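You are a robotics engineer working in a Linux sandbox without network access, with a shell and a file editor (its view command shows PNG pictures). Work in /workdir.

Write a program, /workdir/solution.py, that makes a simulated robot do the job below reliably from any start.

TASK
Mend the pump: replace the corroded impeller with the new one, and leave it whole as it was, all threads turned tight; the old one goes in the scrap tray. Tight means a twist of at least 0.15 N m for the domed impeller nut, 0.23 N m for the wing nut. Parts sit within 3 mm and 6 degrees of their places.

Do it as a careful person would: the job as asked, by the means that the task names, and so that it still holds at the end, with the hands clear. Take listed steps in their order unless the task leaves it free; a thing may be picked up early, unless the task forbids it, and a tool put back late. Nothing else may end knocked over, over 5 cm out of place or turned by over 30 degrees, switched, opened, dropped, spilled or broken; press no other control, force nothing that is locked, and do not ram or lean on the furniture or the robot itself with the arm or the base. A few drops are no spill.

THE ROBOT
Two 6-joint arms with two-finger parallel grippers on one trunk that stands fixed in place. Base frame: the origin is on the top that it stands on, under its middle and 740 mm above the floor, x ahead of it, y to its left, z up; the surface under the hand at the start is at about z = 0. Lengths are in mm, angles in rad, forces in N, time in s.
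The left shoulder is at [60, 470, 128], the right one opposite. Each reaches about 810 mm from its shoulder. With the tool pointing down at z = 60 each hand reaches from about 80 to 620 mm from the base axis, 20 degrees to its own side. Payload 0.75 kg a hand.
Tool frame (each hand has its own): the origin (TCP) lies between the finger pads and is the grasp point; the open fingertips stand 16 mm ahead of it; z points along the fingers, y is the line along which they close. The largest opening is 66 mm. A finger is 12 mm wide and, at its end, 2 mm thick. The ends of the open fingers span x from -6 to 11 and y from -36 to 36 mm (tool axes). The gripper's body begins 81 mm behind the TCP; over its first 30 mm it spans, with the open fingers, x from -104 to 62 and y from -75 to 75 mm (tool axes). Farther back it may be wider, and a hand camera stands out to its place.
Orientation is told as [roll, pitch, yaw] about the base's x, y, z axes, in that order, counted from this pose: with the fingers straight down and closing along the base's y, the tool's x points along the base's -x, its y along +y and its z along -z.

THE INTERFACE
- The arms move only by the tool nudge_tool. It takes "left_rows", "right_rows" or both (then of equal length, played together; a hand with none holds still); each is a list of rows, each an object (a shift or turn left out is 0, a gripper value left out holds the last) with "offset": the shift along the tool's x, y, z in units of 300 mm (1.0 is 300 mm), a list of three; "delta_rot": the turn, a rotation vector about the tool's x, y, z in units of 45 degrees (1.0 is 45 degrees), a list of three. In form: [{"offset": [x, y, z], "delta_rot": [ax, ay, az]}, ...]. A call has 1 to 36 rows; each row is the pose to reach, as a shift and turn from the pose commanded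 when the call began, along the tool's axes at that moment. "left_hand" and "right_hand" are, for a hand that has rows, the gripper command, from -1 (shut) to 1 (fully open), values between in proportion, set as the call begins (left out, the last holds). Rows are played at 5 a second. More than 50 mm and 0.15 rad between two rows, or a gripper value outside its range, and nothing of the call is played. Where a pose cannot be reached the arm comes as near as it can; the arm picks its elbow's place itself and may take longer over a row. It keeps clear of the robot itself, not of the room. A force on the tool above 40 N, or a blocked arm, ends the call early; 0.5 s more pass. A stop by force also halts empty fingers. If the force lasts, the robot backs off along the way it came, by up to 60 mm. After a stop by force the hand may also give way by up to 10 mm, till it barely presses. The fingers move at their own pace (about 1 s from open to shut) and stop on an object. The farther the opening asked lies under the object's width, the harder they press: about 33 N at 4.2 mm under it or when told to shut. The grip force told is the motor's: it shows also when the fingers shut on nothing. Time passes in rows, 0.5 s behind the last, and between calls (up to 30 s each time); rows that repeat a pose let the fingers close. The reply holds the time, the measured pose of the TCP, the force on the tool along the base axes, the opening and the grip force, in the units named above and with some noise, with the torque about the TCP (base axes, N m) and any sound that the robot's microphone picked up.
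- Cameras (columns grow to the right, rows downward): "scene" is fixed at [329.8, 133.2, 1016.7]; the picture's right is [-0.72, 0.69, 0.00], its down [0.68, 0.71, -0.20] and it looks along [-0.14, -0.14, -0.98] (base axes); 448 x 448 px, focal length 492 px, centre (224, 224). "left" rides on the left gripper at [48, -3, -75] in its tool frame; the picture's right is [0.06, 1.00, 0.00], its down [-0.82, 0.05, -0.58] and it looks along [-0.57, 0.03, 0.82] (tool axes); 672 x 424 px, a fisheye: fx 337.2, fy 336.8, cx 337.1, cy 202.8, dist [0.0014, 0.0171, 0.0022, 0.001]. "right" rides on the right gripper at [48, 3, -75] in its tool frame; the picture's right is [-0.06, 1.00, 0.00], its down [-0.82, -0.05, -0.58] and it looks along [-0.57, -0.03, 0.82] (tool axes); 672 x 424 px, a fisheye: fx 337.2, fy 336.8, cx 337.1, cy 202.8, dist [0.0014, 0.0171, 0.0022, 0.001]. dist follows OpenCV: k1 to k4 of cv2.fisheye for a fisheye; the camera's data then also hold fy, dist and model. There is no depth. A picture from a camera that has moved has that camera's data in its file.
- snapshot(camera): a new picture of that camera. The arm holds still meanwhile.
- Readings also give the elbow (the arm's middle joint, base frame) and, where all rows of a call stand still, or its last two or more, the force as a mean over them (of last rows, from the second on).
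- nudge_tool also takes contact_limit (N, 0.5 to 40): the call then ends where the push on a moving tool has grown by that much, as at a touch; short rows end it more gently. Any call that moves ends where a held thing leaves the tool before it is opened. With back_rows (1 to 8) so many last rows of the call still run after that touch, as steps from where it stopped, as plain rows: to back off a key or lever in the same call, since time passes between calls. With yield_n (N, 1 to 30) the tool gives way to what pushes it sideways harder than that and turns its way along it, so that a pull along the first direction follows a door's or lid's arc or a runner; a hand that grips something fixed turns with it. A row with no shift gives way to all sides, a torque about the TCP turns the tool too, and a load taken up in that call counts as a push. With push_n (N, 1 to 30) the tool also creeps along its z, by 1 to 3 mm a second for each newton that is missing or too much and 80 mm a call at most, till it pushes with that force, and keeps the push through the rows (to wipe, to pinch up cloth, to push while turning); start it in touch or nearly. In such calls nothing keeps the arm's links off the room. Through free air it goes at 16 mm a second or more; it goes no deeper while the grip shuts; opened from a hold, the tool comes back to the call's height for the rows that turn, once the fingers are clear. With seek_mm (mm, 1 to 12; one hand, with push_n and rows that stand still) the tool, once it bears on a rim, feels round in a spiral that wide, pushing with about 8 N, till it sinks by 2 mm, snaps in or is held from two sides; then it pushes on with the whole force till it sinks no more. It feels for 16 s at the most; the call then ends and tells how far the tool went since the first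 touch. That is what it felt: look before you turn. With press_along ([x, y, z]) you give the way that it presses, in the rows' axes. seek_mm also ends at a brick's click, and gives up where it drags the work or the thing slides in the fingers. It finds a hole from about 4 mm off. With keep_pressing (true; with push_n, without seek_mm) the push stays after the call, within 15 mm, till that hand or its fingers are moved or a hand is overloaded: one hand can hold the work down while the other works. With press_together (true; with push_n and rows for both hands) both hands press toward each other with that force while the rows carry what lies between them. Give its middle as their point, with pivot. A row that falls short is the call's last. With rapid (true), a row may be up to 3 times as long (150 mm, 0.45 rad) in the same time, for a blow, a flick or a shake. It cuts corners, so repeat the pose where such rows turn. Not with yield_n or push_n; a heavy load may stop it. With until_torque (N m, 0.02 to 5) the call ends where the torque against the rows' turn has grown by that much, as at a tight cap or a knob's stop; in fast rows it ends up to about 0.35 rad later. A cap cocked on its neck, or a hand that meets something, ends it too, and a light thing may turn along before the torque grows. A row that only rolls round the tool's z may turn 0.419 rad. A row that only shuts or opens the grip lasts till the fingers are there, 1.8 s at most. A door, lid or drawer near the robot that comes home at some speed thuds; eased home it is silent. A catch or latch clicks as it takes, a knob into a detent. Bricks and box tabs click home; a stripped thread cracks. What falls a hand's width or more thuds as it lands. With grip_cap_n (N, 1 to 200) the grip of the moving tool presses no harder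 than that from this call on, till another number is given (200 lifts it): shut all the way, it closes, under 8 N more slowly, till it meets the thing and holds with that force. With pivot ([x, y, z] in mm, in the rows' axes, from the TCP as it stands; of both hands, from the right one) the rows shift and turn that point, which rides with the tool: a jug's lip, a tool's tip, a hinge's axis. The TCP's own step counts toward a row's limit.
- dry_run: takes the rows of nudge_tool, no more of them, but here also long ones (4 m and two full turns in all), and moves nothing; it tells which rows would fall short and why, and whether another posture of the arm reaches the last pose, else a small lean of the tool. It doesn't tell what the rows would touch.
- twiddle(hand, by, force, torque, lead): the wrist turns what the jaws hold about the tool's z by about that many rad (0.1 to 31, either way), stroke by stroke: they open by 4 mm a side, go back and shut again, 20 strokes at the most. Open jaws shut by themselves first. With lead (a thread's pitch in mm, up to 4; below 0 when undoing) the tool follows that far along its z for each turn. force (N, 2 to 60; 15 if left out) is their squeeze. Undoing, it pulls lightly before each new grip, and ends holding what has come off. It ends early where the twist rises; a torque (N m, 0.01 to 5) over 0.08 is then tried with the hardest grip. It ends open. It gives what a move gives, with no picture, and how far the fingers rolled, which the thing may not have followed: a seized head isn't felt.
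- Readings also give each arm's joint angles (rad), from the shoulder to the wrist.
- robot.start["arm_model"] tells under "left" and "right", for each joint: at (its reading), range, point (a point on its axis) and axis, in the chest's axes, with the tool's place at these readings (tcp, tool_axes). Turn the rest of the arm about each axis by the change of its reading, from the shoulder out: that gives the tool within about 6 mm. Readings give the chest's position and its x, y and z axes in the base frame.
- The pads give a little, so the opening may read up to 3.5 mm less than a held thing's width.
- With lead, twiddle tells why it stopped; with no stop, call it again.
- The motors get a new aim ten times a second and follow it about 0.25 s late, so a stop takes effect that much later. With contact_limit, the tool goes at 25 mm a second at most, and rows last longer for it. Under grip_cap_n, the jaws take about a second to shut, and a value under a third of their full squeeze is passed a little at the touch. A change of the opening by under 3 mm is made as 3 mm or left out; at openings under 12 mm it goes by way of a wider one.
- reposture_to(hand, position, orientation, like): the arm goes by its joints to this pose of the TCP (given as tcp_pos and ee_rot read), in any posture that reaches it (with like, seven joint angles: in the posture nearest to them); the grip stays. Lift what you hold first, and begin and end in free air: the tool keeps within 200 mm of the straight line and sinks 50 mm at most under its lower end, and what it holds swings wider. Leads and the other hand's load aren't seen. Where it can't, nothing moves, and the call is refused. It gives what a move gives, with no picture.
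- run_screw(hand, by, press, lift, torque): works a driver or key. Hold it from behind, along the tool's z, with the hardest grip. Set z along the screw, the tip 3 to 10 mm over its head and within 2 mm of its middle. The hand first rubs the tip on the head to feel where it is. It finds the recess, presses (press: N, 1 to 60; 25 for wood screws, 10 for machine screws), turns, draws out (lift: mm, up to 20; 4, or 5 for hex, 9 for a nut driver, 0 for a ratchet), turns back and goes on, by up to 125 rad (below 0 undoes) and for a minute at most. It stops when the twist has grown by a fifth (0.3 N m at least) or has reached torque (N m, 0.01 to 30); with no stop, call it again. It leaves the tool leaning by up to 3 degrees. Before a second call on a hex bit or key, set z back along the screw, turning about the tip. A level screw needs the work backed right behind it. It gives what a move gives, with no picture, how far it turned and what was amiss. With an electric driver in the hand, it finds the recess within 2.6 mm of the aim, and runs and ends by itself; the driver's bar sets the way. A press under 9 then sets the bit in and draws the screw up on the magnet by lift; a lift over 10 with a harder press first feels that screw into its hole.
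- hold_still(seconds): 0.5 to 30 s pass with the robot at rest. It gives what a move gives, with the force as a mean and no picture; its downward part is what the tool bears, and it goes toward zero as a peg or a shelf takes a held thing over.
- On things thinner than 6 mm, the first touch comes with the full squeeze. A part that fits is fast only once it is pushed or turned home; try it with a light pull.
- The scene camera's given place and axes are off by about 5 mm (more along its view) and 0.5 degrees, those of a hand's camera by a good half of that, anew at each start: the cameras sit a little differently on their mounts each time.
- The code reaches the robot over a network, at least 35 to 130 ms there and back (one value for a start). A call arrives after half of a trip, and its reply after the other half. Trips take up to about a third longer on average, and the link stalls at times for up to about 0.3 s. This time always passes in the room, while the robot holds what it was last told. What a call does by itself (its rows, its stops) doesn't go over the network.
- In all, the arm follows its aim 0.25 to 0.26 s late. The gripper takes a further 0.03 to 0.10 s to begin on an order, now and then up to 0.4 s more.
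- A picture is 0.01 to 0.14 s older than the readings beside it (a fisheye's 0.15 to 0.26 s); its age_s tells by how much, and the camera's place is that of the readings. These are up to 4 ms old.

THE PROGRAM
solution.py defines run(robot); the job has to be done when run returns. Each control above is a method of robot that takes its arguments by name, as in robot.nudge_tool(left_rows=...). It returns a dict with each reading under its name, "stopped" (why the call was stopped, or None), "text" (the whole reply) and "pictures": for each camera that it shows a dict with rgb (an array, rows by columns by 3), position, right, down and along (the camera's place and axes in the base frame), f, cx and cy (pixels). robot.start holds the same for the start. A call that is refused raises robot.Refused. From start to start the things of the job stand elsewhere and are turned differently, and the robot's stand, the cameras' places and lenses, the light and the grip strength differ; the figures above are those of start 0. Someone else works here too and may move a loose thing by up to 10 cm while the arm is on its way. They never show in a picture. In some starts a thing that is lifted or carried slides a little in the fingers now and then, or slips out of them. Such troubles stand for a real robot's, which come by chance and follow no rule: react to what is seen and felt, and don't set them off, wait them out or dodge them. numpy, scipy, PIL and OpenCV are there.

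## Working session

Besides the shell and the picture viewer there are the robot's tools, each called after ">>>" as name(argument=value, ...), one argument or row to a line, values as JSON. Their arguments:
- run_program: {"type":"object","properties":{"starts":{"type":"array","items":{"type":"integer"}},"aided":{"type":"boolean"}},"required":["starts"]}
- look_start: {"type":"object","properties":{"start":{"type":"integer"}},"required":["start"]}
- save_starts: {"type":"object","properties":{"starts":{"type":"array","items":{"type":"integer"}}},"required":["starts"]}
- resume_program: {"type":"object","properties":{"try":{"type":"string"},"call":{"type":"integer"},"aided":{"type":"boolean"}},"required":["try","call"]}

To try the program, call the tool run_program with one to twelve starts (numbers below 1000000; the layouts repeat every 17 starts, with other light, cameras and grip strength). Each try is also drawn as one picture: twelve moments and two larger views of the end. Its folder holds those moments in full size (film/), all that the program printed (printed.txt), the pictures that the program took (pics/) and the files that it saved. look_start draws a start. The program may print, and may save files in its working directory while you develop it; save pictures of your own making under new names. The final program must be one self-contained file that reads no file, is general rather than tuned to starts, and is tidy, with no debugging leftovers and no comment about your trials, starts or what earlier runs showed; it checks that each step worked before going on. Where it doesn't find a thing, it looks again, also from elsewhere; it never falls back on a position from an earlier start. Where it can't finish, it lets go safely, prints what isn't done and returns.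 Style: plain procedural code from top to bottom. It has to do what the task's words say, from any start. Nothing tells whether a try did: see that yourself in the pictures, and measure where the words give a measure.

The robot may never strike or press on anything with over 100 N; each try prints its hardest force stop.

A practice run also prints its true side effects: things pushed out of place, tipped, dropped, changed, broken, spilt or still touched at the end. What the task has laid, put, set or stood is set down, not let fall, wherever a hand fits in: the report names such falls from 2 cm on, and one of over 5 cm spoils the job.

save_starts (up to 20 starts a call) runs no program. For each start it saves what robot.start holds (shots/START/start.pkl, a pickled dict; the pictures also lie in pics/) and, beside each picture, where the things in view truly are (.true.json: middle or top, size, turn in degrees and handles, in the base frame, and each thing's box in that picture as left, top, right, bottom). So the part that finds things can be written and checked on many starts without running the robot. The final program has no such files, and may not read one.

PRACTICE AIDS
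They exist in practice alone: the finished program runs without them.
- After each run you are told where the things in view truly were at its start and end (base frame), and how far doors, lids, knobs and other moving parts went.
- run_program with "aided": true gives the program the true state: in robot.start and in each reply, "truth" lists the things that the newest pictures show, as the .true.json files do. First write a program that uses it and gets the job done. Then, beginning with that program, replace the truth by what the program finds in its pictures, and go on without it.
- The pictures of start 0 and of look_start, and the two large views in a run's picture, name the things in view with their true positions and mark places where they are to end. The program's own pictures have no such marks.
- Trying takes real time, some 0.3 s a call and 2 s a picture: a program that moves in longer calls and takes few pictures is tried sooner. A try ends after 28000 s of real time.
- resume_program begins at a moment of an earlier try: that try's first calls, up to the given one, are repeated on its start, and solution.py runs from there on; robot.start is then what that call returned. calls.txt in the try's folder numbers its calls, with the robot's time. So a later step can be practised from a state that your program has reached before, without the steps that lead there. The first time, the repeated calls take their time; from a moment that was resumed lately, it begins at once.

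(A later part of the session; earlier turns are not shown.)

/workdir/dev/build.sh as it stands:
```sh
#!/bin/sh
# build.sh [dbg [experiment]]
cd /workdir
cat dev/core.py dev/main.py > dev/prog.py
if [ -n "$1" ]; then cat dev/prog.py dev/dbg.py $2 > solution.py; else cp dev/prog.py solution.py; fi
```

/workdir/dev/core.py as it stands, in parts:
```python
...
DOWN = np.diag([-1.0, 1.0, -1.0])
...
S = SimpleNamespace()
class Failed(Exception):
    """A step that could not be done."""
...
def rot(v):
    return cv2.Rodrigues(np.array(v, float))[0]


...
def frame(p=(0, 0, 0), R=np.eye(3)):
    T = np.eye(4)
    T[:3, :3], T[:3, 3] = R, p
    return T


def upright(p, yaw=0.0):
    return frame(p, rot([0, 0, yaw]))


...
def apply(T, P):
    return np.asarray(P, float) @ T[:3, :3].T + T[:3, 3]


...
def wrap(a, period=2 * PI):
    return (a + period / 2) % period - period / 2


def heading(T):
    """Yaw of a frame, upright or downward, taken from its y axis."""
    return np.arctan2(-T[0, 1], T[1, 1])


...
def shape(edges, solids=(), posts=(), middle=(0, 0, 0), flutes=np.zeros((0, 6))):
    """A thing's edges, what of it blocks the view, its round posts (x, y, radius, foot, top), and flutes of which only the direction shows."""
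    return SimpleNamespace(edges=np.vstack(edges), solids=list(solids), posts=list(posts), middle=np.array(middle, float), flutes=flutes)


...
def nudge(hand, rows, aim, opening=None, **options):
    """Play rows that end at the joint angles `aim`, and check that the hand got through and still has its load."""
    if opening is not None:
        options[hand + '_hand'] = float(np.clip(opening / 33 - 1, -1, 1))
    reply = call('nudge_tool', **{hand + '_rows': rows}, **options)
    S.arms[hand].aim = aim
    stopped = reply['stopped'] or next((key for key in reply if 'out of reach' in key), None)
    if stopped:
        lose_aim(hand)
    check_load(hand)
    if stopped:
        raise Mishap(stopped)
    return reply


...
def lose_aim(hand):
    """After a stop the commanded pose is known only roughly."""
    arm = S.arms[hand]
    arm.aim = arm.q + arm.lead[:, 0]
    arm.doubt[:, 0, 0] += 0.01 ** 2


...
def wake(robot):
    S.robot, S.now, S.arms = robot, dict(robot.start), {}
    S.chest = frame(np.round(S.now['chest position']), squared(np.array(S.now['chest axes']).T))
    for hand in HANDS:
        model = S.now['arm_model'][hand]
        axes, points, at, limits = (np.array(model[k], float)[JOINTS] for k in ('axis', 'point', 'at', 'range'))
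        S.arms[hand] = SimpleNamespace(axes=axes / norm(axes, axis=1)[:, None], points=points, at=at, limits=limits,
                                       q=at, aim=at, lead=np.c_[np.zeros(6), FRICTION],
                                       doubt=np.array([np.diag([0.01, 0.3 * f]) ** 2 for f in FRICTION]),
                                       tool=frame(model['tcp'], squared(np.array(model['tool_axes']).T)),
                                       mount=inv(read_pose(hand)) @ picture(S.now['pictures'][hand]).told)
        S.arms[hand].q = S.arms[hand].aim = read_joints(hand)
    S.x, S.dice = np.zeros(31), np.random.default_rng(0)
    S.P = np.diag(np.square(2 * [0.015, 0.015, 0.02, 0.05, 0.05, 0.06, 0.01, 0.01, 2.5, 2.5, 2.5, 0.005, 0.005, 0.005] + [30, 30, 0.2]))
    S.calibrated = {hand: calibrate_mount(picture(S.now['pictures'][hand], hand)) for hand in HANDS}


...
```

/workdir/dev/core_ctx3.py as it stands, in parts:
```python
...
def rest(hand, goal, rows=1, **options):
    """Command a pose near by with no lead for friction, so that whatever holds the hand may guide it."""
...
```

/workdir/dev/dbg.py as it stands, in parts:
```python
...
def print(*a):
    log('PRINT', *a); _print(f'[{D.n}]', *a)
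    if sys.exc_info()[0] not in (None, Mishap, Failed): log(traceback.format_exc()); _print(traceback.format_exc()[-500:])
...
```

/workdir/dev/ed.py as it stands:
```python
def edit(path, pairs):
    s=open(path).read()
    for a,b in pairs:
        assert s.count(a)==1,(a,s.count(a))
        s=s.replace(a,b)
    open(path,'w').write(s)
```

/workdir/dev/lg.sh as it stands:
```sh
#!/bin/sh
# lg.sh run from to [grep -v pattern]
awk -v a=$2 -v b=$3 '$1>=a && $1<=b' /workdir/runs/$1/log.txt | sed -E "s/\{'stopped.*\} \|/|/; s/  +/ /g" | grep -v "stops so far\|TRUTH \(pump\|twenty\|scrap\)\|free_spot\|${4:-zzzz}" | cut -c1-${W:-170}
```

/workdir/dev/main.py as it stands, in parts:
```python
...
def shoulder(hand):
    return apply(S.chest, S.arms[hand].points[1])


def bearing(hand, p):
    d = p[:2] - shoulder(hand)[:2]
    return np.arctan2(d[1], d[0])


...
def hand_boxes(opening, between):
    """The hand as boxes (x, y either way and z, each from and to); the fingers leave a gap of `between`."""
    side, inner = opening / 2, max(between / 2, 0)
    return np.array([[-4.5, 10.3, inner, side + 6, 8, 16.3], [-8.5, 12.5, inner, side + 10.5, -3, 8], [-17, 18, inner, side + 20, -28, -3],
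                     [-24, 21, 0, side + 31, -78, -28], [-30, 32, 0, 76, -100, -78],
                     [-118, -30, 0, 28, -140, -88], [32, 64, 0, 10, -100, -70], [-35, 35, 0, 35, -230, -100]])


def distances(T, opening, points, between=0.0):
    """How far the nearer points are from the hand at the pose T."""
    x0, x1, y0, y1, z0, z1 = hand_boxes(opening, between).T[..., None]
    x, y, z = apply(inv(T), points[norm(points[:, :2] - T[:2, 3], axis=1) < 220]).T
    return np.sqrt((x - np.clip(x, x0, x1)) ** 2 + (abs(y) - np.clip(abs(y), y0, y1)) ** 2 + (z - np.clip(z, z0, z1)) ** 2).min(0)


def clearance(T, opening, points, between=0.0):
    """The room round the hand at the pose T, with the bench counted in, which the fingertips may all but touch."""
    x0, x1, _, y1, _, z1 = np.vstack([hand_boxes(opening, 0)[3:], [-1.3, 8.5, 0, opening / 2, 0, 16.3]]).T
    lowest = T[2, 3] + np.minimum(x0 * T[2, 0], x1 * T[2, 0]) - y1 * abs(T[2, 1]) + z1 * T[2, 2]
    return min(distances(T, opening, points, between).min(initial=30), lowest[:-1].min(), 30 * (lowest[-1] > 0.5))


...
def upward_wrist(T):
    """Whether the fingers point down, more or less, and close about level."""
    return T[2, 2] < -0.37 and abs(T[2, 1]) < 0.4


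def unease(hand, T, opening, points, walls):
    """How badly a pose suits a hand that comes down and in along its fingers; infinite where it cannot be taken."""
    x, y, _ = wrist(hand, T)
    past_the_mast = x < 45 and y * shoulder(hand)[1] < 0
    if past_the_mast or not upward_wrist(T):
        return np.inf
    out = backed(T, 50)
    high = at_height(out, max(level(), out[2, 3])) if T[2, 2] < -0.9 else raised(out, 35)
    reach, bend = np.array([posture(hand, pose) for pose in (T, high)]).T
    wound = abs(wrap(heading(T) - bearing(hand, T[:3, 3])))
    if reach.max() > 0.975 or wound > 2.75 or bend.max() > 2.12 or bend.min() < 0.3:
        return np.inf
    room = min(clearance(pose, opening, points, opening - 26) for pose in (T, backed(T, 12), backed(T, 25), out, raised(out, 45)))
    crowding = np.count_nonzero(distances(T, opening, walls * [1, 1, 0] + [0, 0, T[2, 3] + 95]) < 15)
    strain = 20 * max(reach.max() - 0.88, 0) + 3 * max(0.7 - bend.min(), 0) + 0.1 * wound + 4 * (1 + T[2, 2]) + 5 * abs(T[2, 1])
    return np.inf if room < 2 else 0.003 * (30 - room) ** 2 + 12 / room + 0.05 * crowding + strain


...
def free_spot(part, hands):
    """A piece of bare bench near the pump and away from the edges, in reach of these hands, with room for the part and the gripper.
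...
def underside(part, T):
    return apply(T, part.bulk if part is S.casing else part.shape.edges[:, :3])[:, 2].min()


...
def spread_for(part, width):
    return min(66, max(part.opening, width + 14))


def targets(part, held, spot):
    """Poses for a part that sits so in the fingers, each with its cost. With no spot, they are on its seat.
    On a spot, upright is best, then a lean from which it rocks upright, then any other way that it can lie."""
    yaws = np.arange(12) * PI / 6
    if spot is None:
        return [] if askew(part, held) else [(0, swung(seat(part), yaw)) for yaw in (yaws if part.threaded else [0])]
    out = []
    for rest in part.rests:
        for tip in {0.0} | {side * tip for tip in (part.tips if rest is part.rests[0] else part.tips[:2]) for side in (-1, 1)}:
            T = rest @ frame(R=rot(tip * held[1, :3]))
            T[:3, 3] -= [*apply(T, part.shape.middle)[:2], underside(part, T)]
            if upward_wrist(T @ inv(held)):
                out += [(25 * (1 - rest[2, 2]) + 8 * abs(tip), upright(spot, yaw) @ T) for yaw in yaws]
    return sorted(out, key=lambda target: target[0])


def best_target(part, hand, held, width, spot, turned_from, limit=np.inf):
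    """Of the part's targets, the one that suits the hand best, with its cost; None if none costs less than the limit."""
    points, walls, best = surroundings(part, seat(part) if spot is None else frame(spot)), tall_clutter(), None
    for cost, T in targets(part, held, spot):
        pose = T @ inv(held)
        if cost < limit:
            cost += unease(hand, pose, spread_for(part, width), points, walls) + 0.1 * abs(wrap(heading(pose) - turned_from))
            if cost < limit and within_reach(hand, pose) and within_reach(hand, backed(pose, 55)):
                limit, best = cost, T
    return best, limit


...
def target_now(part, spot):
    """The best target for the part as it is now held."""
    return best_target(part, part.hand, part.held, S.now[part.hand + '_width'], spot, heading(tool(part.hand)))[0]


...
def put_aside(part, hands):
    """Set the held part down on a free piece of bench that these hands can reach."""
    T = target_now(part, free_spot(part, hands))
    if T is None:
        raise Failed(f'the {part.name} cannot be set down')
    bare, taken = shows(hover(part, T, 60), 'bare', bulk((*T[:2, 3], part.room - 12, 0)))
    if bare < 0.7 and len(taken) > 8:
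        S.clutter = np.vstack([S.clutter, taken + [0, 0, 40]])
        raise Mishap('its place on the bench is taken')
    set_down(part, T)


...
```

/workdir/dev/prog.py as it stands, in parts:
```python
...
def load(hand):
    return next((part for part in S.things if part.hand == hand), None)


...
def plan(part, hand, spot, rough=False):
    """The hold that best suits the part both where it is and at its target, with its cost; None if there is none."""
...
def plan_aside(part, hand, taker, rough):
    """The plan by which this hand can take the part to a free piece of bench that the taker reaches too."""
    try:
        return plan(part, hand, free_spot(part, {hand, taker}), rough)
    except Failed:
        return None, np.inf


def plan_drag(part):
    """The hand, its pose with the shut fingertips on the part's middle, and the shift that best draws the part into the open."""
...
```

```bash
cd /workdir/dev; cat > e106.py <<'E'
from ed import edit
edit('core.py', [("""    stopped = reply['stopped'] or next((key for key in reply if 'out of reach' in key), None)
    if stopped:
        lose_aim(hand)
""", """    stopped = reply['stopped'] or next((key for key in reply if 'out of reach' in key), None)
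    if stopped:
        S.berth += 4 * ('out of reach' in stopped)
        lose_aim(hand)
"""),
("""    S.x, S.dice = np.zeros(31), np.random.default_rng(0)
""", """    S.x, S.dice, S.berth = np.zeros(31), np.random.default_rng(0), 178
""")])
edit('main.py', [("""def clearance(T, opening, points, between=0.0):
    \"\"\"The room round the hand at the pose T, with the bench counted in, which the fingertips may all but touch.\"\"\"
    x0, x1, _, y1, _, z1 = np.vstack([hand_boxes(opening, 0)[3:], [-1.3, 8.5, 0, opening / 2, 0, 16.3]]).T
    lowest = T[2, 3] + np.minimum(x0 * T[2, 0], x1 * T[2, 0]) - y1 * abs(T[2, 1]) + z1 * T[2, 2]
    return min(distances(T, opening, points, between).min(initial=30), lowest[:-1].min(), 30 * (lowest[-1] > 0.5))
""", """def heights(T, opening):
    \"\"\"How high the gripper's body and its fingertips are over the bench at the pose T.\"\"\"
    x0, x1, _, y1, _, z1 = np.vstack([hand_boxes(opening, 0)[3:], [-1.3, 8.5, 0, opening / 2, 0, 16.3]]).T
    lowest = T[2, 3] + np.minimum(x0 * T[2, 0], x1 * T[2, 0]) - y1 * abs(T[2, 1]) + z1 * T[2, 2]
    return lowest[:-1].min(), lowest[-1]


def clearance(T, opening, points, between=0.0):
    \"\"\"The room round the hand at the pose T, with the bench counted in, which the fingertips may all but touch.\"\"\"
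    body, tips = heights(T, opening)
    return min(distances(T, opening, points, between).min(initial=30), body, 30 * (tips > 0.5))


def foot_room(hand, T):
    \"\"\"How far the gripper's axis is outside the berth that the robot keeps round the arm's own foot.\"\"\"
    axis = apply(T, [(-9, 0, z) for z in range(-56, -253, -28)])
    return norm(axis - [*shoulder(hand)[:2], 45], axis=1).min() - S.berth
"""),
("""    if reach.max() > 0.975 or wound > 2.75 or bend.max() > 2.12 or bend.min() < 0.3:
        return np.inf
""", """    spare = min(foot_room(hand, T), foot_room(hand, out))
    if reach.max() > 0.975 or wound > 2.75 or bend.max() > 2.12 or bend.min() < 0.3 or spare < 0:
        return np.inf
"""),
("""    return np.inf if room < 2 else 0.003 * (30 - room) ** 2 + 12 / room + 0.05 * crowding + strain
""", """    return np.inf if room < 2 else 0.003 * (30 - room) ** 2 + 12 / room + 0.05 * crowding + 0.4 * max(18 - spare, 0) + strain
"""),
("""def targets(part, held, spot):
""", """def let_down(part, T, held, opening):
    \"\"\"The held part's pose T, shifted until its middle is over the origin and it, or else a fingertip, is on the bench.\"\"\"
    lowest = min(underside(part, T), heights(T @ inv(held), opening)[1] - 0.6)
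    return frame(-np.r_[apply(T, part.shape.middle)[:2], lowest]) @ T


def targets(part, held, opening, spot):
"""),
("""            T = rest @ frame(R=rot(tip * held[1, :3]))
            T[:3, 3] -= [*apply(T, part.shape.middle)[:2], underside(part, T)]
            if upward_wrist(T @ inv(held)):
                out += [(25 * (1 - rest[2, 2]) + 8 * abs(tip), upright(spot, yaw) @ T) for yaw in yaws]
""", """            T = let_down(part, rest @ frame(R=rot(tip * held[1, :3])), held, opening)
            fall = underside(part, T)
            if upward_wrist(T @ inv(held)) and fall < 6:
                out += [(25 * (1 - rest[2, 2]) + 8 * abs(tip) + 4 * fall, upright(spot, yaw) @ T) for yaw in yaws]
"""),
("""    for cost, T in targets(part, held, spot):
        pose = T @ inv(held)
        if cost < limit:
            cost += unease(hand, pose, spread_for(part, width), points, walls) + 0.1 * abs(wrap(heading(pose) - turned_from))
""", """    opening = spread_for(part, width)
    for cost, T in targets(part, held, opening, spot):
        pose = T @ inv(held)
        if cost < limit:
            cost += unease(hand, pose, opening, points, walls) + 0.1 * abs(wrap(heading(pose) - turned_from))
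"""),
("""    \"\"\"Set the held part down on a free piece of bench that these hands can reach.\"\"\"
    T = target_now(part, free_spot(part, hands))
    if T is None:
        raise Failed(f'the {part.name} cannot be set down')
""", """    \"\"\"Set the held part down on a free piece of bench that these hands can reach; with the hand straight down if no better way is found.\"\"\"
    spot = free_spot(part, hands)
    T = target_now(part, spot)
    if T is None:
        T = upright(spot, bearing(part.hand, spot)) @ let_down(part, frame(R=DOWN) @ part.held, part.held, part.opening)
"""),
])
E
python3 e106.py; grep -n "def downward" -A4 core.py; grep -n "def apply" -A4 core.py; grep -n "def frame" -A8 core.py; ./build.sh; W=220 ./lg.sh 105_start453 488 510 'fit ' | head -50; W=220 ./lg.sh 105_start449 393 490 'fit ' | head -120
```

```text
49:def downward(p, yaw=0.0):
50-    return frame(p, rot([0, 0, yaw]) @ DOWN)
51-
52-
53-def apply(T, P):
53:def apply(T, P):
54-    return np.asarray(P, float) @ T[:3, :3].T + T[:3, 3]
55-
56-
57-def squared(M):
39:def frame(p=(0, 0, 0), R=np.eye(3)):
40-    T = np.eye(4)
41-    T[:3, :3], T[:3, 3] = R, p
42-    return T
43-
44-
45-def upright(p, yaw=0.0):
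46-    return frame(p, rot([0, 0, yaw]))
47-
 488 880.4 ======== step 9 screw_on wing nut cpu 50
 488 880.4 - plan wing nut right None => [ns, 2.38] 
 488 880.4 > take wing nut right ns
 489 885.9 - travel right [ 251.3 -177.7 71.1] yaw 89.7 lean 0.0 42 => None | r [ 251.3 -169. 71.4] yaw 90.8 lean 1.2 q6 -0.64 F [-0.3, 0.2, 0.6] T [-0.03, -0.01, -0.01] w 42.1 g 0.0
 490 885.9 - see_loose pic490 wing nut => True 
 491 890.7 - travel right [ 249.5 -178.3 32.1] yaw 90.0 lean 0.0 42 => None | r [ 249.7 -177.2 34.5] yaw 89.8 lean 0.2 q6 -0.64 F [0.3, 0.1, 0.7] T [0.02, 0.0, -0.04] w 42.1 g 0.1
 492 890.7 - see_loose pic492 wing nut => True 
 498 897.5 - trim right [ 249.7 -176.5 14.7] yaw 90.1 lean 0.0 1.00 => None | miss [ 0.1 -1. -1.6 0.3 -0.1 -0. ]
 499 897.5 TRUTH wing nut (244.0, -176.0, 11.0, -90.0, 0)
 499 899.1 - shut_on right 15.70 2.50 => None r [ 247.5 -176. 16.3] yaw 90.6 lean 0.6 q6 -0.64 F [-0.8, -0.2, 2.6] T [-0.01, 0.09, 0.04] w 15.6 g 33.3
 501 899.1 TRUTH wing nut (243.0, -179.0, 53.0, -90.0, 1)
 501 901.1 - target_now wing nut None => [144.8 36. 127. ] yaw -90.2 lean 0.0 
 501 901.1 - sweep wing nut => 5.76 
 501 901.1 > line_up wing nut <lambda> 142.00
 502 901.1 TRUTH wing nut (142.0, 38.0, 165.0, -31.0, 0)
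 502 906.2 - travel right [142.4 37.3 170.2] yaw 150.0 lean 0.0 => None | r [144. 37.1 170.1] yaw 149.5 lean 0.6 q6 -1.27 F [0.0, 3.7, 0.7] T [-0.01, 0.04, -0.05] w 15.6 g 33.1
 503 906.2 TRUTH wing nut (285.0, -108.0, 11.0, -91.0, 0)
 503 906.2 PRINT Mishap: the wing nut has slid in the fingers.
 503 906.2 > back_off
 504 906.2 TRUTH wing nut (142.0, 38.0, 180.0, -31.0, 0)
 504 908.3 - target_now wing nut None => None 
 504 908.3 > put_aside wing nut [right]
 504 908.3 - target_now wing nut [ 70. -200. 0.] => None 
 504 908.3 PRINT Stopped: the wing nut cannot be set down. Not done: screw a wing nut on; screw a wing nut on.
 504 908.3 ======== step 10 clear_away cpu 56
 504 908.3 > put_aside wing nut [right]
 504 908.3 - target_now wing nut [ 70. -200. 0.] => None 
 504 908.3 PRINT The hands could not be taken clear.
 393 733.5 ======== step 7 screw_on domed nut cpu 47
 393 733.5 - plan domed nut left None => [ns, 1.02] 
 393 733.5 > take domed nut left ns
 394 740.2 - travel left [170.2 307.5 71.1] yaw -120.3 lean 0.0 35 => None | l [171. 305. 70.2] yaw -121.7 lean 0.9 q6 -1.23 F [0.5, 0.0, 1.1] T [0.02, -0.02, 0.01] w 34.9 g 0.0
 395 740.2 - see_loose pic395 domed nut => True 
 396 742.3 - travel left [170.5 307.5 37.5] yaw -120.3 lean 0.0 35 => None | l [171.8 307. 37.8] yaw -119.9 lean 0.1 q6 -1.24 F [-0.2, 0.0, 1.0] T [0.01, 0.02, 0.0] w 34.9 g 0.0
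 397 742.3 - see_loose pic397 domed nut => True 
 401 747.0 - trim left [171. 307.4 20.9] yaw -120.3 lean 0.0 1.00 => None | miss [ 0.3 -0.1 1.1 -0.7 -0.2 0.4]
 402 748.6 - shut_on left 18.60 2.50 => None l [170.4 306.8 19.8] yaw -120.5 lean 0.6 q6 -1.23 F [-0.2, 1.2, -0.5] T [-0.03, 0.01, 0.01] w 18.9 g 33.0
 404 748.6 TRUTH domed impeller nut (145.0, 321.0, 10.0, 57.0, 90)
 404 748.6 !! stopped in row 6 (left hand): the held thing left the tool; the commanded pose is now the measured one ['stopped in row 6 (left hand): the held thing left the tool; the commanded pose is now the measured on
 404 750.5 PRINT Mishap: the domed nut has slipped out of the fingers.
 404 750.5 > back_off
 405 750.5 TRUTH domed impeller nut (145.0, 321.0, 10.0, 58.0, 90)
 406 755.1 > hunt domed nut
 407 760.8 - travel left [309.8 399.5 320. ] yaw -0.0 lean 0.0 => None | l [304.7 401.2 318.9] yaw -0.2 lean 1.1 q6 0.16 F [-1.0, -0.5, -1.3] T [-0.03, -0.01, -0.05] w 41.2 g 0.1
 408 761.8 - travel right [ 310.2 -399.5 320. ] yaw -0.0 lean 0.0 => None | r [ 310.3 -397.2 320.9] yaw 0.3 lean 0.1 q6 0.33 F [-1.4, 0.0, -2.2] T [0.02, -0.02, 0.03] w 42.2 g 0.1
 409 761.8 - newcomers domed nut => [[153.6 313.3 10. ], [ 310.9 -436.9 10. ], [ 225.8 -412. 10. ]] 
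 409 761.8 > inspect domed nut
 410 765.7 - travel left [153.6 313.3 68. ] yaw -30.0 lean 0.0 35 => None | l [155.1 309.8 65.2] yaw -30.1 lean 0.6 q6 0.41 F [0.5, 0.1, 0.0] T [0.01, 0.01, 0.01] w 35.1 g 0.0
 411 765.7 - see_loose pic411 domed nut => True 
 411 765.7 - plan domed nut left None => [None, inf] 
 411 765.7 - plan domed nut left [170. 310. 0.] False => [ns, 19.18] 
 411 765.7 - plan domed nut right [ 120. -120. 0.] False => [None, inf] 
 411 765.7 > take domed nut left ns
 412 769.2 - travel left [137.8 329.4 70.6] yaw -32.3 lean 21.2 35 => None | l [140.8 329.4 74.4] yaw -31.2 lean 22.2 q6 0.92 F [0.6, -0.5, 0.7] T [-0.02, 0.03, -0.02] w 35.1 g 0.0
 413 769.2 - see_loose pic413 domed nut => True 
 414 770.9 PRINT Mishap: left hand out of reach, approached as far as the arm can.
 414 770.9 > back_off
 416 775.3 - plan domed nut left None => [None, inf] 
 416 775.3 - plan domed nut left [170. 310. 0.] False => [ns, 21.12] 
 416 775.3 - plan domed nut right [ 120. -120. 0.] False => [None, inf] 
 416 775.3 > take domed nut left ns
 417 777.6 - travel left [138.4 329.7 70.8] yaw -32.3 lean 21.2 35 => None | l [138.1 331.3 66.7] yaw -32.4 lean 21.1 q6 0.92 F [0.8, 0.1, 2.1] T [0.05, 0.01, 0.05] w 35.1 g 0.2
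 418 777.6 - see_loose pic418 domed nut => True 
 419 779.3 PRINT Mishap: left hand out of reach, approached as far as the arm can.
 419 779.3 > back_off
 421 783.7 - plan domed nut left None => [None, inf] 
 421 783.7 - plan domed nut left [170. 310. 0.] False => [ns, 23.11] 
 421 783.7 - plan domed nut right [ 120. -120. 0.] False => [None, inf] 
 421 783.7 > take domed nut left ns
 422 785.8 PRINT Mishap: left hand out of reach, approached as far as the arm can.
 422 785.8 > back_off
 424 790.2 - plan domed nut left None => [None, inf] 
 424 790.2 - plan domed nut left [170. 310. 0.] False => [ns, 25.11] 
 424 790.2 - plan domed nut right [ 120. -120. 0.] False => [None, inf] 
 424 790.2 > take domed nut left ns
 425 792.7 - travel left [138.3 330. 70.8] yaw -32.5 lean 21.2 35 => None | l [137.3 331.4 65.6] yaw -32.3 lean 20.9 q6 0.94 F [0.4, -1.0, 1.1] T [0.04, 0.01, -0.01] w 35.1 g 0.1
 426 792.7 - see_loose pic426 domed nut => True 
 427 794.4 PRINT Mishap: left hand out of reach, approached as far as the arm can.
 427 794.4 > back_off
 429 799.0 - plan domed nut left None => [None, inf] 
 429 799.0 - plan domed nut left [170. 310. 0.] False => [ns, 27.14] 
 429 799.0 - plan domed nut right [ 120. -120. 0.] False => [None, inf] 
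 429 799.0 > take domed nut left ns
 430 802.1 - travel left [138.4 329.6 70.5] yaw -32.6 lean 21.2 35 => None | l [138.6 333. 67.3] yaw -32.7 lean 20.8 q6 0.89 F [0.6, 0.6, 0.6] T [0.03, 0.04, -0.03] w 35.1 g 0.0
 431 802.1 - see_loose pic431 domed nut => True 
 432 803.9 PRINT Mishap: left hand out of reach, approached as far as the arm can.
 432 803.9 > back_off
 434 808.3 - plan domed nut left None => [None, inf] 
 434 808.3 - plan domed nut left [170. 310. 0.] False => [ns, 29.13] 
 434 808.3 - plan domed nut right [ 120. -120. 0.] False => [None, inf] 
 434 808.3 > take domed nut left ns
 435 811.1 - travel left [138.5 329.6 70.6] yaw -32.5 lean 21.2 35 => None | l [139.1 333.4 67.7] yaw -32.4 lean 20.2 q6 0.87 F [0.8, 0.4, 0.3] T [0.03, -0.01, -0.03] w 35.1 g 0.1
 436 811.1 - see_loose pic436 domed nut => True 
 437 812.5 PRINT Mishap: left hand out of reach, approached as far as the arm can.
 437 812.5 > back_off
 439 816.9 - plan domed nut left None => [None, inf] 
 439 816.9 - plan domed nut left [170. 310. 0.] False => [ns, 31.10] 
 439 816.9 - plan domed nut right [ 120. -120. 0.] False => [None, inf] 
 439 816.9 > take domed nut left ns
 440 819.6 - travel left [154. 319.7 73.8] yaw -32.6 lean 4.1 35 => None | l [156.1 323.5 70. ] yaw -32.6 lean 3.9 q6 0.38 F [-0.8, -0.1, 0.5] T [0.04, 0.07, 0.04] w 35.1 g 0.1
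 441 819.6 - see_loose pic441 domed nut => True 
 442 821.7 - travel left [156. 318. 40.7] yaw -32.1 lean 4.1 35 => None | l [155.1 317.7 37.7] yaw -32.3 lean 4.0 q6 0.42 F [0.7, 0.9, 1.2] T [0.04, -0.03, -0.06] w 35.1 g 0.1
 443 821.7 - see_loose pic443 domed nut => True 
 449 828.5 - trim left [157.4 317.4 24.2] yaw -32.2 lean 4.1 1.00 => None | miss [-0.2 0.3 -0.9 -0. -0.2 0. ]
 450 828.5 TRUTH domed impeller nut (146.0, 321.0, 10.0, 58.0, 90)
 450 830.1 - shut_on left 18.60 2.50 => None l [157.7 317. 25.2] yaw -32.4 lean 3.8 q6 0.38 F [-0.5, -0.1, 0.2] T [0.02, -0.02, -0.03] w 18.9 g 33.1
 452 830.1 TRUTH domed impeller nut (142.0, 325.0, 58.0, 59.0, 90)
 452 832.1 - target_now domed nut None => None 
 452 832.1 > put_aside domed nut [left]
 452 832.1 - target_now domed nut [170. 310. 0.] => [178.7 315. 10.1] yaw -60.0 lean 90.0 
 452 832.1 > hover domed nut [178.7 315. 10.1] yaw -60.0 lean 90.0 60
 453 832.1 TRUTH domed impeller nut (163.0, 312.0, 69.0, 117.0, 89)
 453 835.5 - travel left [174.1 312.4 84.2] yaw 29.9 lean 3.3 => None | l [175. 311.8 83.9] yaw 29.9 lean 3.2 q6 1.44 F [-0.4, 1.4, -0.7] T [0.0, 0.0, 0.0] w 18.9 g 32.9
 454 835.5 > set_down domed nut [178.7 315. 10.1] yaw -60.0 lean 90.0
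 454 835.5 > hover domed nut [178.7 315. 10.1] yaw -60.0 lean 90.0 14
 455 835.5 TRUTH domed impeller nut (163.0, 310.0, 21.0, 117.0, 89)
 455 837.5 - travel left [174.1 312.5 38.1] yaw 30.0 lean 3.3 => None | l [175.5 310.2 36.1] yaw 30.0 lean 3.3 q6 1.47 F [0.9, -0.2, -0.1] T [0.01, 0.04, -0.01] w 18.9 g 33.1
 457 837.5 TRUTH domed impeller nut (164.0, 312.0, 11.0, 117.0, 89)
 458 839.1 TRUTH domed impeller nut (166.0, 309.0, 10.0, 120.0, 90)
 459 842.1 - press left 4.50 => None | l [179.2 309.3 22.4] yaw 30.0 lean 3.7 q6 1.47 F [-3.4, 5.8, 24.8] T [0.1, 0.15, -0.08] w 18.9 g 32.7
 459 842.1 > release domed nut
 460 842.1 TRUTH domed impeller nut (167.0, 308.0, 10.0, 123.0, 90)
 461 843.1 TRUTH domed impeller nut (167.0, 307.0, 10.0, 120.0, 90)
 463 846.2 - see_loose pic463 domed nut => True 
 463 846.2 - plan domed nut left None => [None, inf] 
 463 846.2 - plan domed nut left [170. 310. 0.] False => [ns, 12.01] 
 463 846.2 - plan domed nut right [ 120. -120. 0.] False => [None, inf] 
 463 846.2 > take domed nut left ns
 464 855.2 - travel left [162.1 298.1 71.7] yaw -150.3 lean 12.7 35 => None | l [159.3 299.4 69.8] yaw -149.8 lean 12.5 q6 -1.34 F [0.2, 1.5, -0.8] T [0.03, -0.03, 0.03] w 34.9 g 0.1
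 465 855.2 - see_loose pic465 domed nut => True 
 466 857.4 - travel left [168.9 301.9 37.7] yaw -150.4 lean 12.7 35 => None | l [169.4 302.1 35.7] yaw -150.0 lean 12.9 q6 -1.33 F [-0.5, 0.4, 0.9] T [0.03, -0.02, 0.0] w 34.9 g 0.0
 467 857.4 - see_loose pic467 domed nut => True 
 471 862.2 - trim left [172.2 303. 19.9] yaw -150.1 lean 12.7 1.00 => None | miss [-0.5 0. -0.3 -0. 0.2 -0.8]
 472 862.2 TRUTH domed impeller nut (168.0, 307.0, 11.0, 124.0, 90)
 472 863.8 - shut_on left 18.60 2.50 => None l [172.6 303.8 20.9] yaw -149.2 lean 12.8 q6 -1.30 F [0.7, -0.5, 0.4] T [0.02, 0.02, 0.05] w 18.9 g 33.6
 474 863.8 TRUTH domed impeller nut (156.0, 305.0, 59.0, 109.0, 89)
 474 865.9 - target_now domed nut None => None 
 474 865.9 > put_aside domed nut [left]
 474 865.9 - target_now domed nut [170. 310. 0.] => [172.2 313.8 4.3] yaw -30.0 lean 25.8 
 474 865.9 > hover domed nut [172.2 313.8 4.3] yaw -30.0 lean 25.8 60
 475 865.9 TRUTH domed impeller nut (174.0, 318.0, 69.0, 61.0, 29)
 475 869.5 - travel left [174.1 317.1 80.7] yaw -119.9 lean 50.6 => None | l [188.7 322.7 78.9] yaw -122.3 lean 49.2 q6 -2.65 F [-1.3, -0.4, -0.1] T [0.02, 0.0, 0.03] w 18.9 g 33.1
 476 869.5 > set_down domed nut [172.2 313.8 4.3] yaw -30.0 lean 25.8
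 476 869.5 > hover domed nut [172.2 313.8 4.3] yaw -30.0 lean 25.8 14
 477 869.5 TRUTH domed impeller nut (169.0, 315.0, 46.0, 62.0, 28)
 477 871.0 PRINT Mishap: left hand out of reach, approached as far as the arm can.
 477 871.0 > back_off
 478 871.0 TRUTH domed impeller nut (161.0, 315.0, 96.0, 61.0, 27)
```

```bash
cd /workdir/dev; echo "RESUME = ('105_start459', 589)" > x61.py; ./build.sh dbg dev/x61.py
```

```text
(no output)
```

>>> resume_program(
  try="105_start459",
  call=589,
  aided=true,
)

```text
start 459: the program ran to its end; ended at 1246 s after 83 calls; force stops 0; side effects: none; picture: runs/107_start459/film.png
truly, at the start (base frame, mm): new impeller middle [273.0, -111.0, 10.0], turned -17.0 degrees; blue pump casing middle [128.0, -70.0, 125.0], turned 90.0 degrees; domed impeller nut middle [140.0, -70.0, 136.0], turned 90.0 degrees; wing nut middle [140.0, -128.0, 138.0], turned 90.0 degrees; wing nut middle [140.0, -12.0, 138.0], turned 90.0 degrees; scrap top [191.0, 166.0, 4.0], turned 168.0 degrees
truly, at the end (base frame, mm): new impeller middle [140.0, -70.0, 117.0], turned 88.0 degrees; blue pump casing middle [129.0, -69.0, 125.0], turned 90.0 degrees; domed impeller nut middle [140.0, -70.0, 136.0], turned -128.0 degrees; wing nut middle [140.0, -128.0, 138.0], turned -83.0 degrees; wing nut middle [140.0, -12.0, 138.0], turned -68.0 degrees; corroded impeller middle [199.0, 163.0, 14.0], turned 91.0 degrees; scrap top [191.0, 166.0, 4.0], turned 168.0 degrees; scrap tray middle [191.0, 166.0, 16.0], turned 168.0 degrees
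[672] The pump is mended.
end t 1246.1 calls 672 cpu 7
```

```bash
cd /workdir/dev; W=200 ./lg.sh 107_start459 589 625 'fit ' | head -50; echo "RESUME = ('105_start453', 488)" > x61.py; ./build.sh dbg dev/x61.py
```

```text
 589 1092.7 ======== step 10 screw_on wing nut cpu 1
 589 1092.7 - plan wing nut right None => [ns, 0.89] 
 589 1092.7 > take wing nut right ns
 590 1097.3 - travel right [ 230.7 -338.5 70. ] yaw 65.0 lean 0.0 42 => None | r [ 232.2 -335.5 71.1] yaw 65.7 lean 0.5 q6 -0.52 F [-0.2, -0.3, 0.9] T [-0.02, 0.01, 0.0] w 42.3 g 0.1
 591 1097.3 - see_loose pic591 wing nut => True 
 592 1101.8 - travel right [ 229.9 -338.8 37.2] yaw 65.0 lean 0.0 42 => None | r [ 229.4 -337.9 38.3] yaw 65.3 lean 0.1 q6 -0.52 F [-0.1, 0.9, 1.3] T [-0.02, 0.01, -0.02] w 42.3 g 0.2
 593 1101.8 - see_loose pic593 wing nut => True 
 595 1104.7 - trim right [ 230. -338.3 20.5] yaw 65.1 lean 0.0 1.00 => None | miss [ 0.3 -0. 0.8 0.1 -0.2 0.1]
 596 1106.3 - shut_on right 15.70 2.50 => None r [ 229.5 -338.5 19.8] yaw 65.0 lean 0.3 q6 -0.52 F [-0.8, 0.5, 0.6] T [-0.01, -0.04, -0.02] w 15.7 g 33.2
 598 1106.3 TRUTH wing nut (233.0, -338.0, 57.0, -116.0, 1)
 598 1108.5 - target_now wing nut None => [ 136.6 -127.4 127. ] yaw 60.0 lean 0.0 
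 598 1108.5 - sweep wing nut => 5.24 
 598 1108.5 > line_up wing nut <lambda> 142.00
 599 1108.5 TRUTH wing nut (142.0, -127.0, 160.0, -62.0, 1)
 599 1112.9 - travel right [ 137. -128.5 172.6] yaw 120.0 lean 0.0 => None | r [ 139.4 -127.7 168.8] yaw 119.7 lean 0.8 q6 -0.78 F [0.5, 1.8, 0.5] T [-0.02, 0.0, -0.01] w 15.7 g 33.2
 601 1112.9 TRUTH wing nut (142.0, -129.0, 154.0, -61.0, 1)
 601 1112.9 TRUTH wing nut (140.0, -12.0, 138.0, -68.0, 0)
 601 1114.4 - travel right [ 136.9 -128.4 163.5] yaw 120.0 lean 0.0 => None | r [ 138.8 -129.1 163.3] yaw 119.8 lean 0.8 q6 -0.78 F [0.5, 2.0, 0.5] T [-0.01, 0.02, -0.06] w 15.7 g 33.0
 603 1114.4 TRUTH wing nut (140.0, -128.0, 153.0, -61.0, 1)
 603 1116.0 - trim right [ 136.8 -128.5 160.5] yaw 120.0 lean 0.0 2.50 [-1. -0.1 18.5] => None | miss [-0.4 0.2 -1. -0. 0.2 -0.3]
 603 1116.0 < line_up => None [-0.2 -0.4 16. ] yaw 29.5 lean 0.8
 604 1116.0 TRUTH wing nut (140.0, -128.0, 148.0, -61.0, 1)
 605 1117.9 TRUTH wing nut (140.0, -128.0, 145.0, -61.0, 0)
 605 1117.9 TRUTH wing nut (140.0, -12.0, 138.0, -68.0, 0)
 606 1121.2 - press right 5 => None | r [ 137.1 -129. 154.1] yaw 120.3 lean 0.6 q6 -0.79 F [-0.4, -3.0, 13.2] T [-0.15, 0.11, 0.01] w 15.4 g 32.8
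 607 1121.2 TRUTH wing nut (140.0, -128.0, 145.0, 120.0, 0)
 610 1128.2 - comes_away right => False | r [ 135.2 -125.9 153.3] yaw -59.1 lean 1.2 q6 2.34 F [0.5, 1.7, -2.0] T [-0.07, 0.03, -0.02] w 15.7 g 32.8
 610 1128.2 > run_down wing nut 5.24 0.12 0.36
 613 1133.7 - trim right [ 136.4 -127.6 152.9] yaw 120.0 lean 0.0 1.00 => None | miss [ 0.4 -0.4 -0.7 -0.9 0.5 -0. ]
 614 1135.3 - shut_on right 15.70 => None r [ 136.6 -127.8 153.8] yaw 119.9 lean 0.9 q6 -0.78 F [1.0, 0.5, 0.8] T [-0.06, -0.04, 0.0] w 15.7 g 32.9
 615 1135.3 TRUTH wing nut (140.0, -128.0, 144.0, -59.0, 0)
 615 1137.8 - stroke wing nut 3.14 => 0.03 left 10.00pi r [ 136. -127.2 153.1] yaw -58.8 lean 1.0 q6 2.34 F [1.5, 2.4, -0.3] T [-0.06, -0.08, 0.03] w 15.7 g 32.9
 616 1137.8 TRUTH wing nut (140.0, -128.0, 144.0, -60.0, 0)
 616 1137.8 TRUTH wing nut (140.0, -12.0, 138.0, -68.0, 0)
 617 1142.8 - shut_on right 15.70 => None r [ 136.2 -127.2 153.3] yaw 118.4 lean 1.0 q6 -0.75 F [1.5, 2.6, 0.2] T [-0.04, 0.02, 0.07] w 15.7 g 33.0
 618 1142.8 TRUTH wing nut (140.0, -128.0, 144.0, 119.0, 0)
 618 1145.3 - stroke wing nut 3.16 => 0.05 left 8.99pi r [ 136.2 -127.2 152.9] yaw -62.3 lean 0.9 q6 2.40 F [0.1, 2.1, 0.3] T [-0.03, -0.03, 0.05] w 15.7 g 32.9
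 620 1150.3 - shut_on right 15.70 => None r [ 136.4 -128.2 153.1] yaw 118.7 lean 0.9 q6 -0.76 F [0.3, 1.3, -0.9] T [-0.01, -0.03, 0.06] w 15.7 g 33.8
 621 1150.3 TRUTH wing nut (140.0, -128.0, 143.0, -61.0, 0)
 621 1152.8 - stroke wing nut 3.15 => 0.06 left 7.99pi r [ 135.8 -126.9 152.7] yaw -61.3 lean 1.1 q6 2.38 F [1.2, 3.8, -0.3] T [0.0, -0.02, 0.06] w 15.4 g 32.9
 623 1157.2 - trim right [ 136.4 -127.6 151. ] yaw 120.0 lean 0.0 1.00 => None | miss [-0.1 0.6 -0.5 0.2 0.2 -0.3]
 624 1158.9 - shut_on right 15.70 => None r [ 136.5 -127.6 151.6] yaw 120.3 lean 0.1 q6 -0.79 F [0.1, 1.0, -0.2] T [-0.09, 0.05, 0.0] w 15.7 g 33.4
 625 1158.9 TRUTH wing nut (140.0, -128.0, 142.0, 119.0, 0)
 625 1158.9 TRUTH wing nut (140.0, -12.0, 138.0, -68.0, 0)
 625 1161.3 - stroke wing nut 3.15 => 0.06 left 6.99pi r [ 135.9 -127.2 151.1] yaw -59.5 lean 0.2 q6 2.35 F [0.9, 3.9, 1.1] T [-0.04, -0.05, 0.06] w 15.7 g 33.1
```

>>> resume_program(
  try="105_start453",
  call=488,
  aided=true,
)

```text
start 453: the program ran to its end; ended at 1215 s after 202 calls; force stops 0; side effects: none; picture: runs/108_start453/film.png
truly, at the start (base frame, mm): new impeller middle [279.0, 10.0, 10.0], turned -32.0 degrees; blue pump casing middle [128.0, -20.0, 125.0], turned 90.0 degrees; domed impeller nut middle [140.0, -20.0, 136.0], turned 90.0 degrees; wing nut middle [140.0, -78.0, 138.0], turned 90.0 degrees; wing nut middle [140.0, 38.0, 138.0], turned 90.0 degrees; corroded impeller middle [140.0, -20.0, 117.0], turned 90.0 degrees; scrap top [170.0, 187.0, 4.0], turned 66.0 degrees; scrap tray middle [170.0, 187.0, 16.0], turned 66.0 degrees
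truly, at the end (base frame, mm): new impeller middle [140.0, -20.0, 117.0], turned 88.0 degrees; blue pump casing middle [128.0, -19.0, 125.0], turned 90.0 degrees; domed impeller nut middle [140.0, -20.0, 136.0], turned -169.0 degrees; wing nut middle [140.0, -78.0, 138.0], turned -53.0 degrees; wing nut middle [140.0, 38.0, 138.0], turned -54.0 degrees; corroded impeller middle [174.0, 181.0, 14.0], turned 119.0 degrees; scrap top [170.0, 187.0, 4.0], turned 66.0 degrees; scrap tray middle [170.0, 187.0, 16.0], turned 66.0 degrees
[690] The pump is mended.
end t 1214.7 calls 690 cpu 13
```

```bash
cd /workdir/dev; W=200 ./lg.sh 108_start453 488 540 'fit \|TRUTH\|travel\|trim' | head -40; ./build.sh; cat > s99.py <<'E'
from o2 import *
import time
def st(run,n):
    f=open(f'/workdir/runs/{run}/states.pkl','rb')
    while True:
        k,step,s=pickle.load(f)
        if k==n: return s
def txt(T): return f'{T[:3,3].round()} yaw {np.degrees(heading(T)):.0f} lean {np.degrees(np.arccos(abs(T[2,2]))):.0f}'
vars(S).update(st('105_start459',589)); S.berth=178
nut=[w for w in S.wings if not w.mounted][0]
for p,yaw in (((204,-433),-118),((204,-433),10),((190,-400),60),((180,-380),-40),((230,-338),65)):
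    nut.T=upright([*p,0],np.radians(yaw)); t=time.time()
    h,c=plan(nut,'right',None)
    if h is None: h,c=plan_aside(nut,'right','right',False); print('aside')
    if h is None: h,c=plan_aside(nut,'right','right',True); print('rough')
    if h is None:
        try: print('drag',plan_drag(nut)[2])
        except Exception as e: print(e); nut.lost=False
    else: print(p,yaw,round(c,1),txt(nut.T@h.T),'room',foot_room('right',nut.T@h.T).round(),round(time.time()-t,1))
vars(S).update(st('105_start453',504)); S.now={'right_width':15.6}
nut=load('right'); spot=free_spot(nut,['right']); T=target_now(nut,spot); print(spot, None if T is None else txt(T), nut.held[:3,3])
T=upright(spot, bearing('right', spot)) @ let_down(nut, frame(R=DOWN) @ nut.held, nut.held, nut.opening); print(txt(T), txt(T@inv(nut.held)))
E
timeout 120 python3 s99.py
```

```text
 488 880.4 ======== step 9 screw_on wing nut cpu 1
 488 880.4 - plan wing nut right None => [ns, 2.38] 
 488 880.4 > take wing nut right ns
 490 886.4 - see_loose pic490 wing nut => True 
 492 890.3 - see_loose pic492 wing nut => True 
 496 895.8 - shut_on right 15.70 2.50 => None r [ 249.6 -178.8 19. ] yaw 90.4 lean 0.4 q6 -0.65 F [0.3, 0.5, 1.0] T [0.01, 0.02, -0.07] w 15.6 g 32.8
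 498 897.8 - target_now wing nut None => [144.8 36. 127. ] yaw -90.2 lean 0.0 
 498 897.8 - sweep wing nut => 5.76 
 498 897.8 > line_up wing nut <lambda> 142.00
 505 907.5 < line_up => None [ 0.5 -0.2 12.6] yaw -119.6 lean 0.7
 508 912.4 - press right 5 => None | r [144.9 35.8 153.4] yaw 149.9 lean 0.6 q6 -1.28 F [-0.8, -2.5, 11.6] T [-0.33, 0.08, 0.0] w 15.6 g 33.2
 512 919.1 - comes_away right => False | r [143.6 36.2 152.5] yaw -29.0 lean 1.0 q6 1.84 F [1.0, 4.3, 2.9] T [-0.25, 0.07, 0.04] w 15.6 g 32.9
 512 919.1 > run_down wing nut 5.76 0.12 0.36
 517 927.0 - shut_on right 15.70 => None r [144.5 35.8 153.2] yaw 149.9 lean 1.1 q6 -1.28 F [0.8, 0.5, -0.6] T [-0.01, 0.03, -0.02] w 15.6 g 32.5
 518 929.3 - stroke wing nut 3.16 => 0.03 left 9.99pi r [143.5 36.3 152.6] yaw -30.4 lean 1.3 q6 1.87 F [1.1, 5.2, 0.7] T [-0.1, 0.03, 0.03] w 15.6 g 33.0
 525 939.3 - shut_on right 15.70 => None r [144.7 36.1 153. ] yaw 150.0 lean 0.5 q6 -1.29 F [-0.5, -1.3, -0.1] T [-0.03, 0.04, 0.0] w 15.6 g 32.8
 526 941.6 - stroke wing nut 3.16 => 0.07 left 8.99pi r [144.1 36.4 152.6] yaw -30.4 lean 0.5 q6 1.86 F [-0.7, -2.1, -0.4] T [0.05, -0.01, 0.07] w 15.6 g 32.4
 533 951.2 - shut_on right 15.70 => None r [144.9 35.9 152. ] yaw 149.1 lean 0.5 q6 -1.27 F [-1.0, -2.5, -0.8] T [0.24, -0.11, -0.01] w 15.6 g 32.5
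 534 953.6 - stroke wing nut 3.15 => 0.05 left 7.98pi r [143.9 36.4 151.3] yaw -30.4 lean 0.6 q6 1.86 F [-0.6, -1.5, -0.7] T [0.2, -0.02, 0.05] w 15.6 g 33.1
 537 959.5 - shut_on right 15.70 => None r [144.8 35.9 151.2] yaw 150.1 lean 0.6 q6 -1.29 F [-0.6, -0.8, -1.2] T [0.15, -0.06, 0.0] w 15.6 g 32.6
 538 961.8 - stroke wing nut 3.16 => 0.07 left 6.98pi r [143.7 36.5 150.5] yaw -30.2 lean 0.5 q6 1.86 F [0.5, 1.7, 3.1] T [0.15, 0.0, 0.07] w 15.6 g 32.5
 540 966.8 - shut_on right 15.70 => None r [145.2 35.6 150.2] yaw 148.6 lean 0.3 q6 -1.26 F [1.3, 2.0, 2.2] T [-0.09, 0.0, 0.01] w 15.6 g 33.3
aside
(204, -433) -118 8.4 [ 213. -434.   23.] yaw -6 lean 34 room 17.0 0.4
aside
(204, -433) 10 8.2 [ 212. -432.   18.] yaw 10 lean 26 room 13.0 0.2
aside
(190, -400) 60 8.4 [ 195. -391.   16.] yaw 60 lean 34 room 14.0 0.2
aside
(180, -380) -40 8.1 [ 186. -373.   23.] yaw 50 lean 34 room 20.0 0.6
(230, -338) 65 0.9 [ 230. -338.   19.] yaw 65 lean 0 room 47.0 0.1
[  70. -200.    0.] [  66. -200.    4.] yaw 180 lean 26 [ 3.12  0.26 15.08]
[  70. -200.    2.] yaw -92 lean 1 [  70. -197.   17.] yaw 88 lean 0
```

```bash
cd /workdir/dev; cp core.py core_109.py; cp main.py main_109.py; ./build.sh; cd ..; python3 -m py_compile solution.py && grep -c "pickle\|open(\|truth" solution.py; wc -l solution.py
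```

```text
5
2029 solution.py
```

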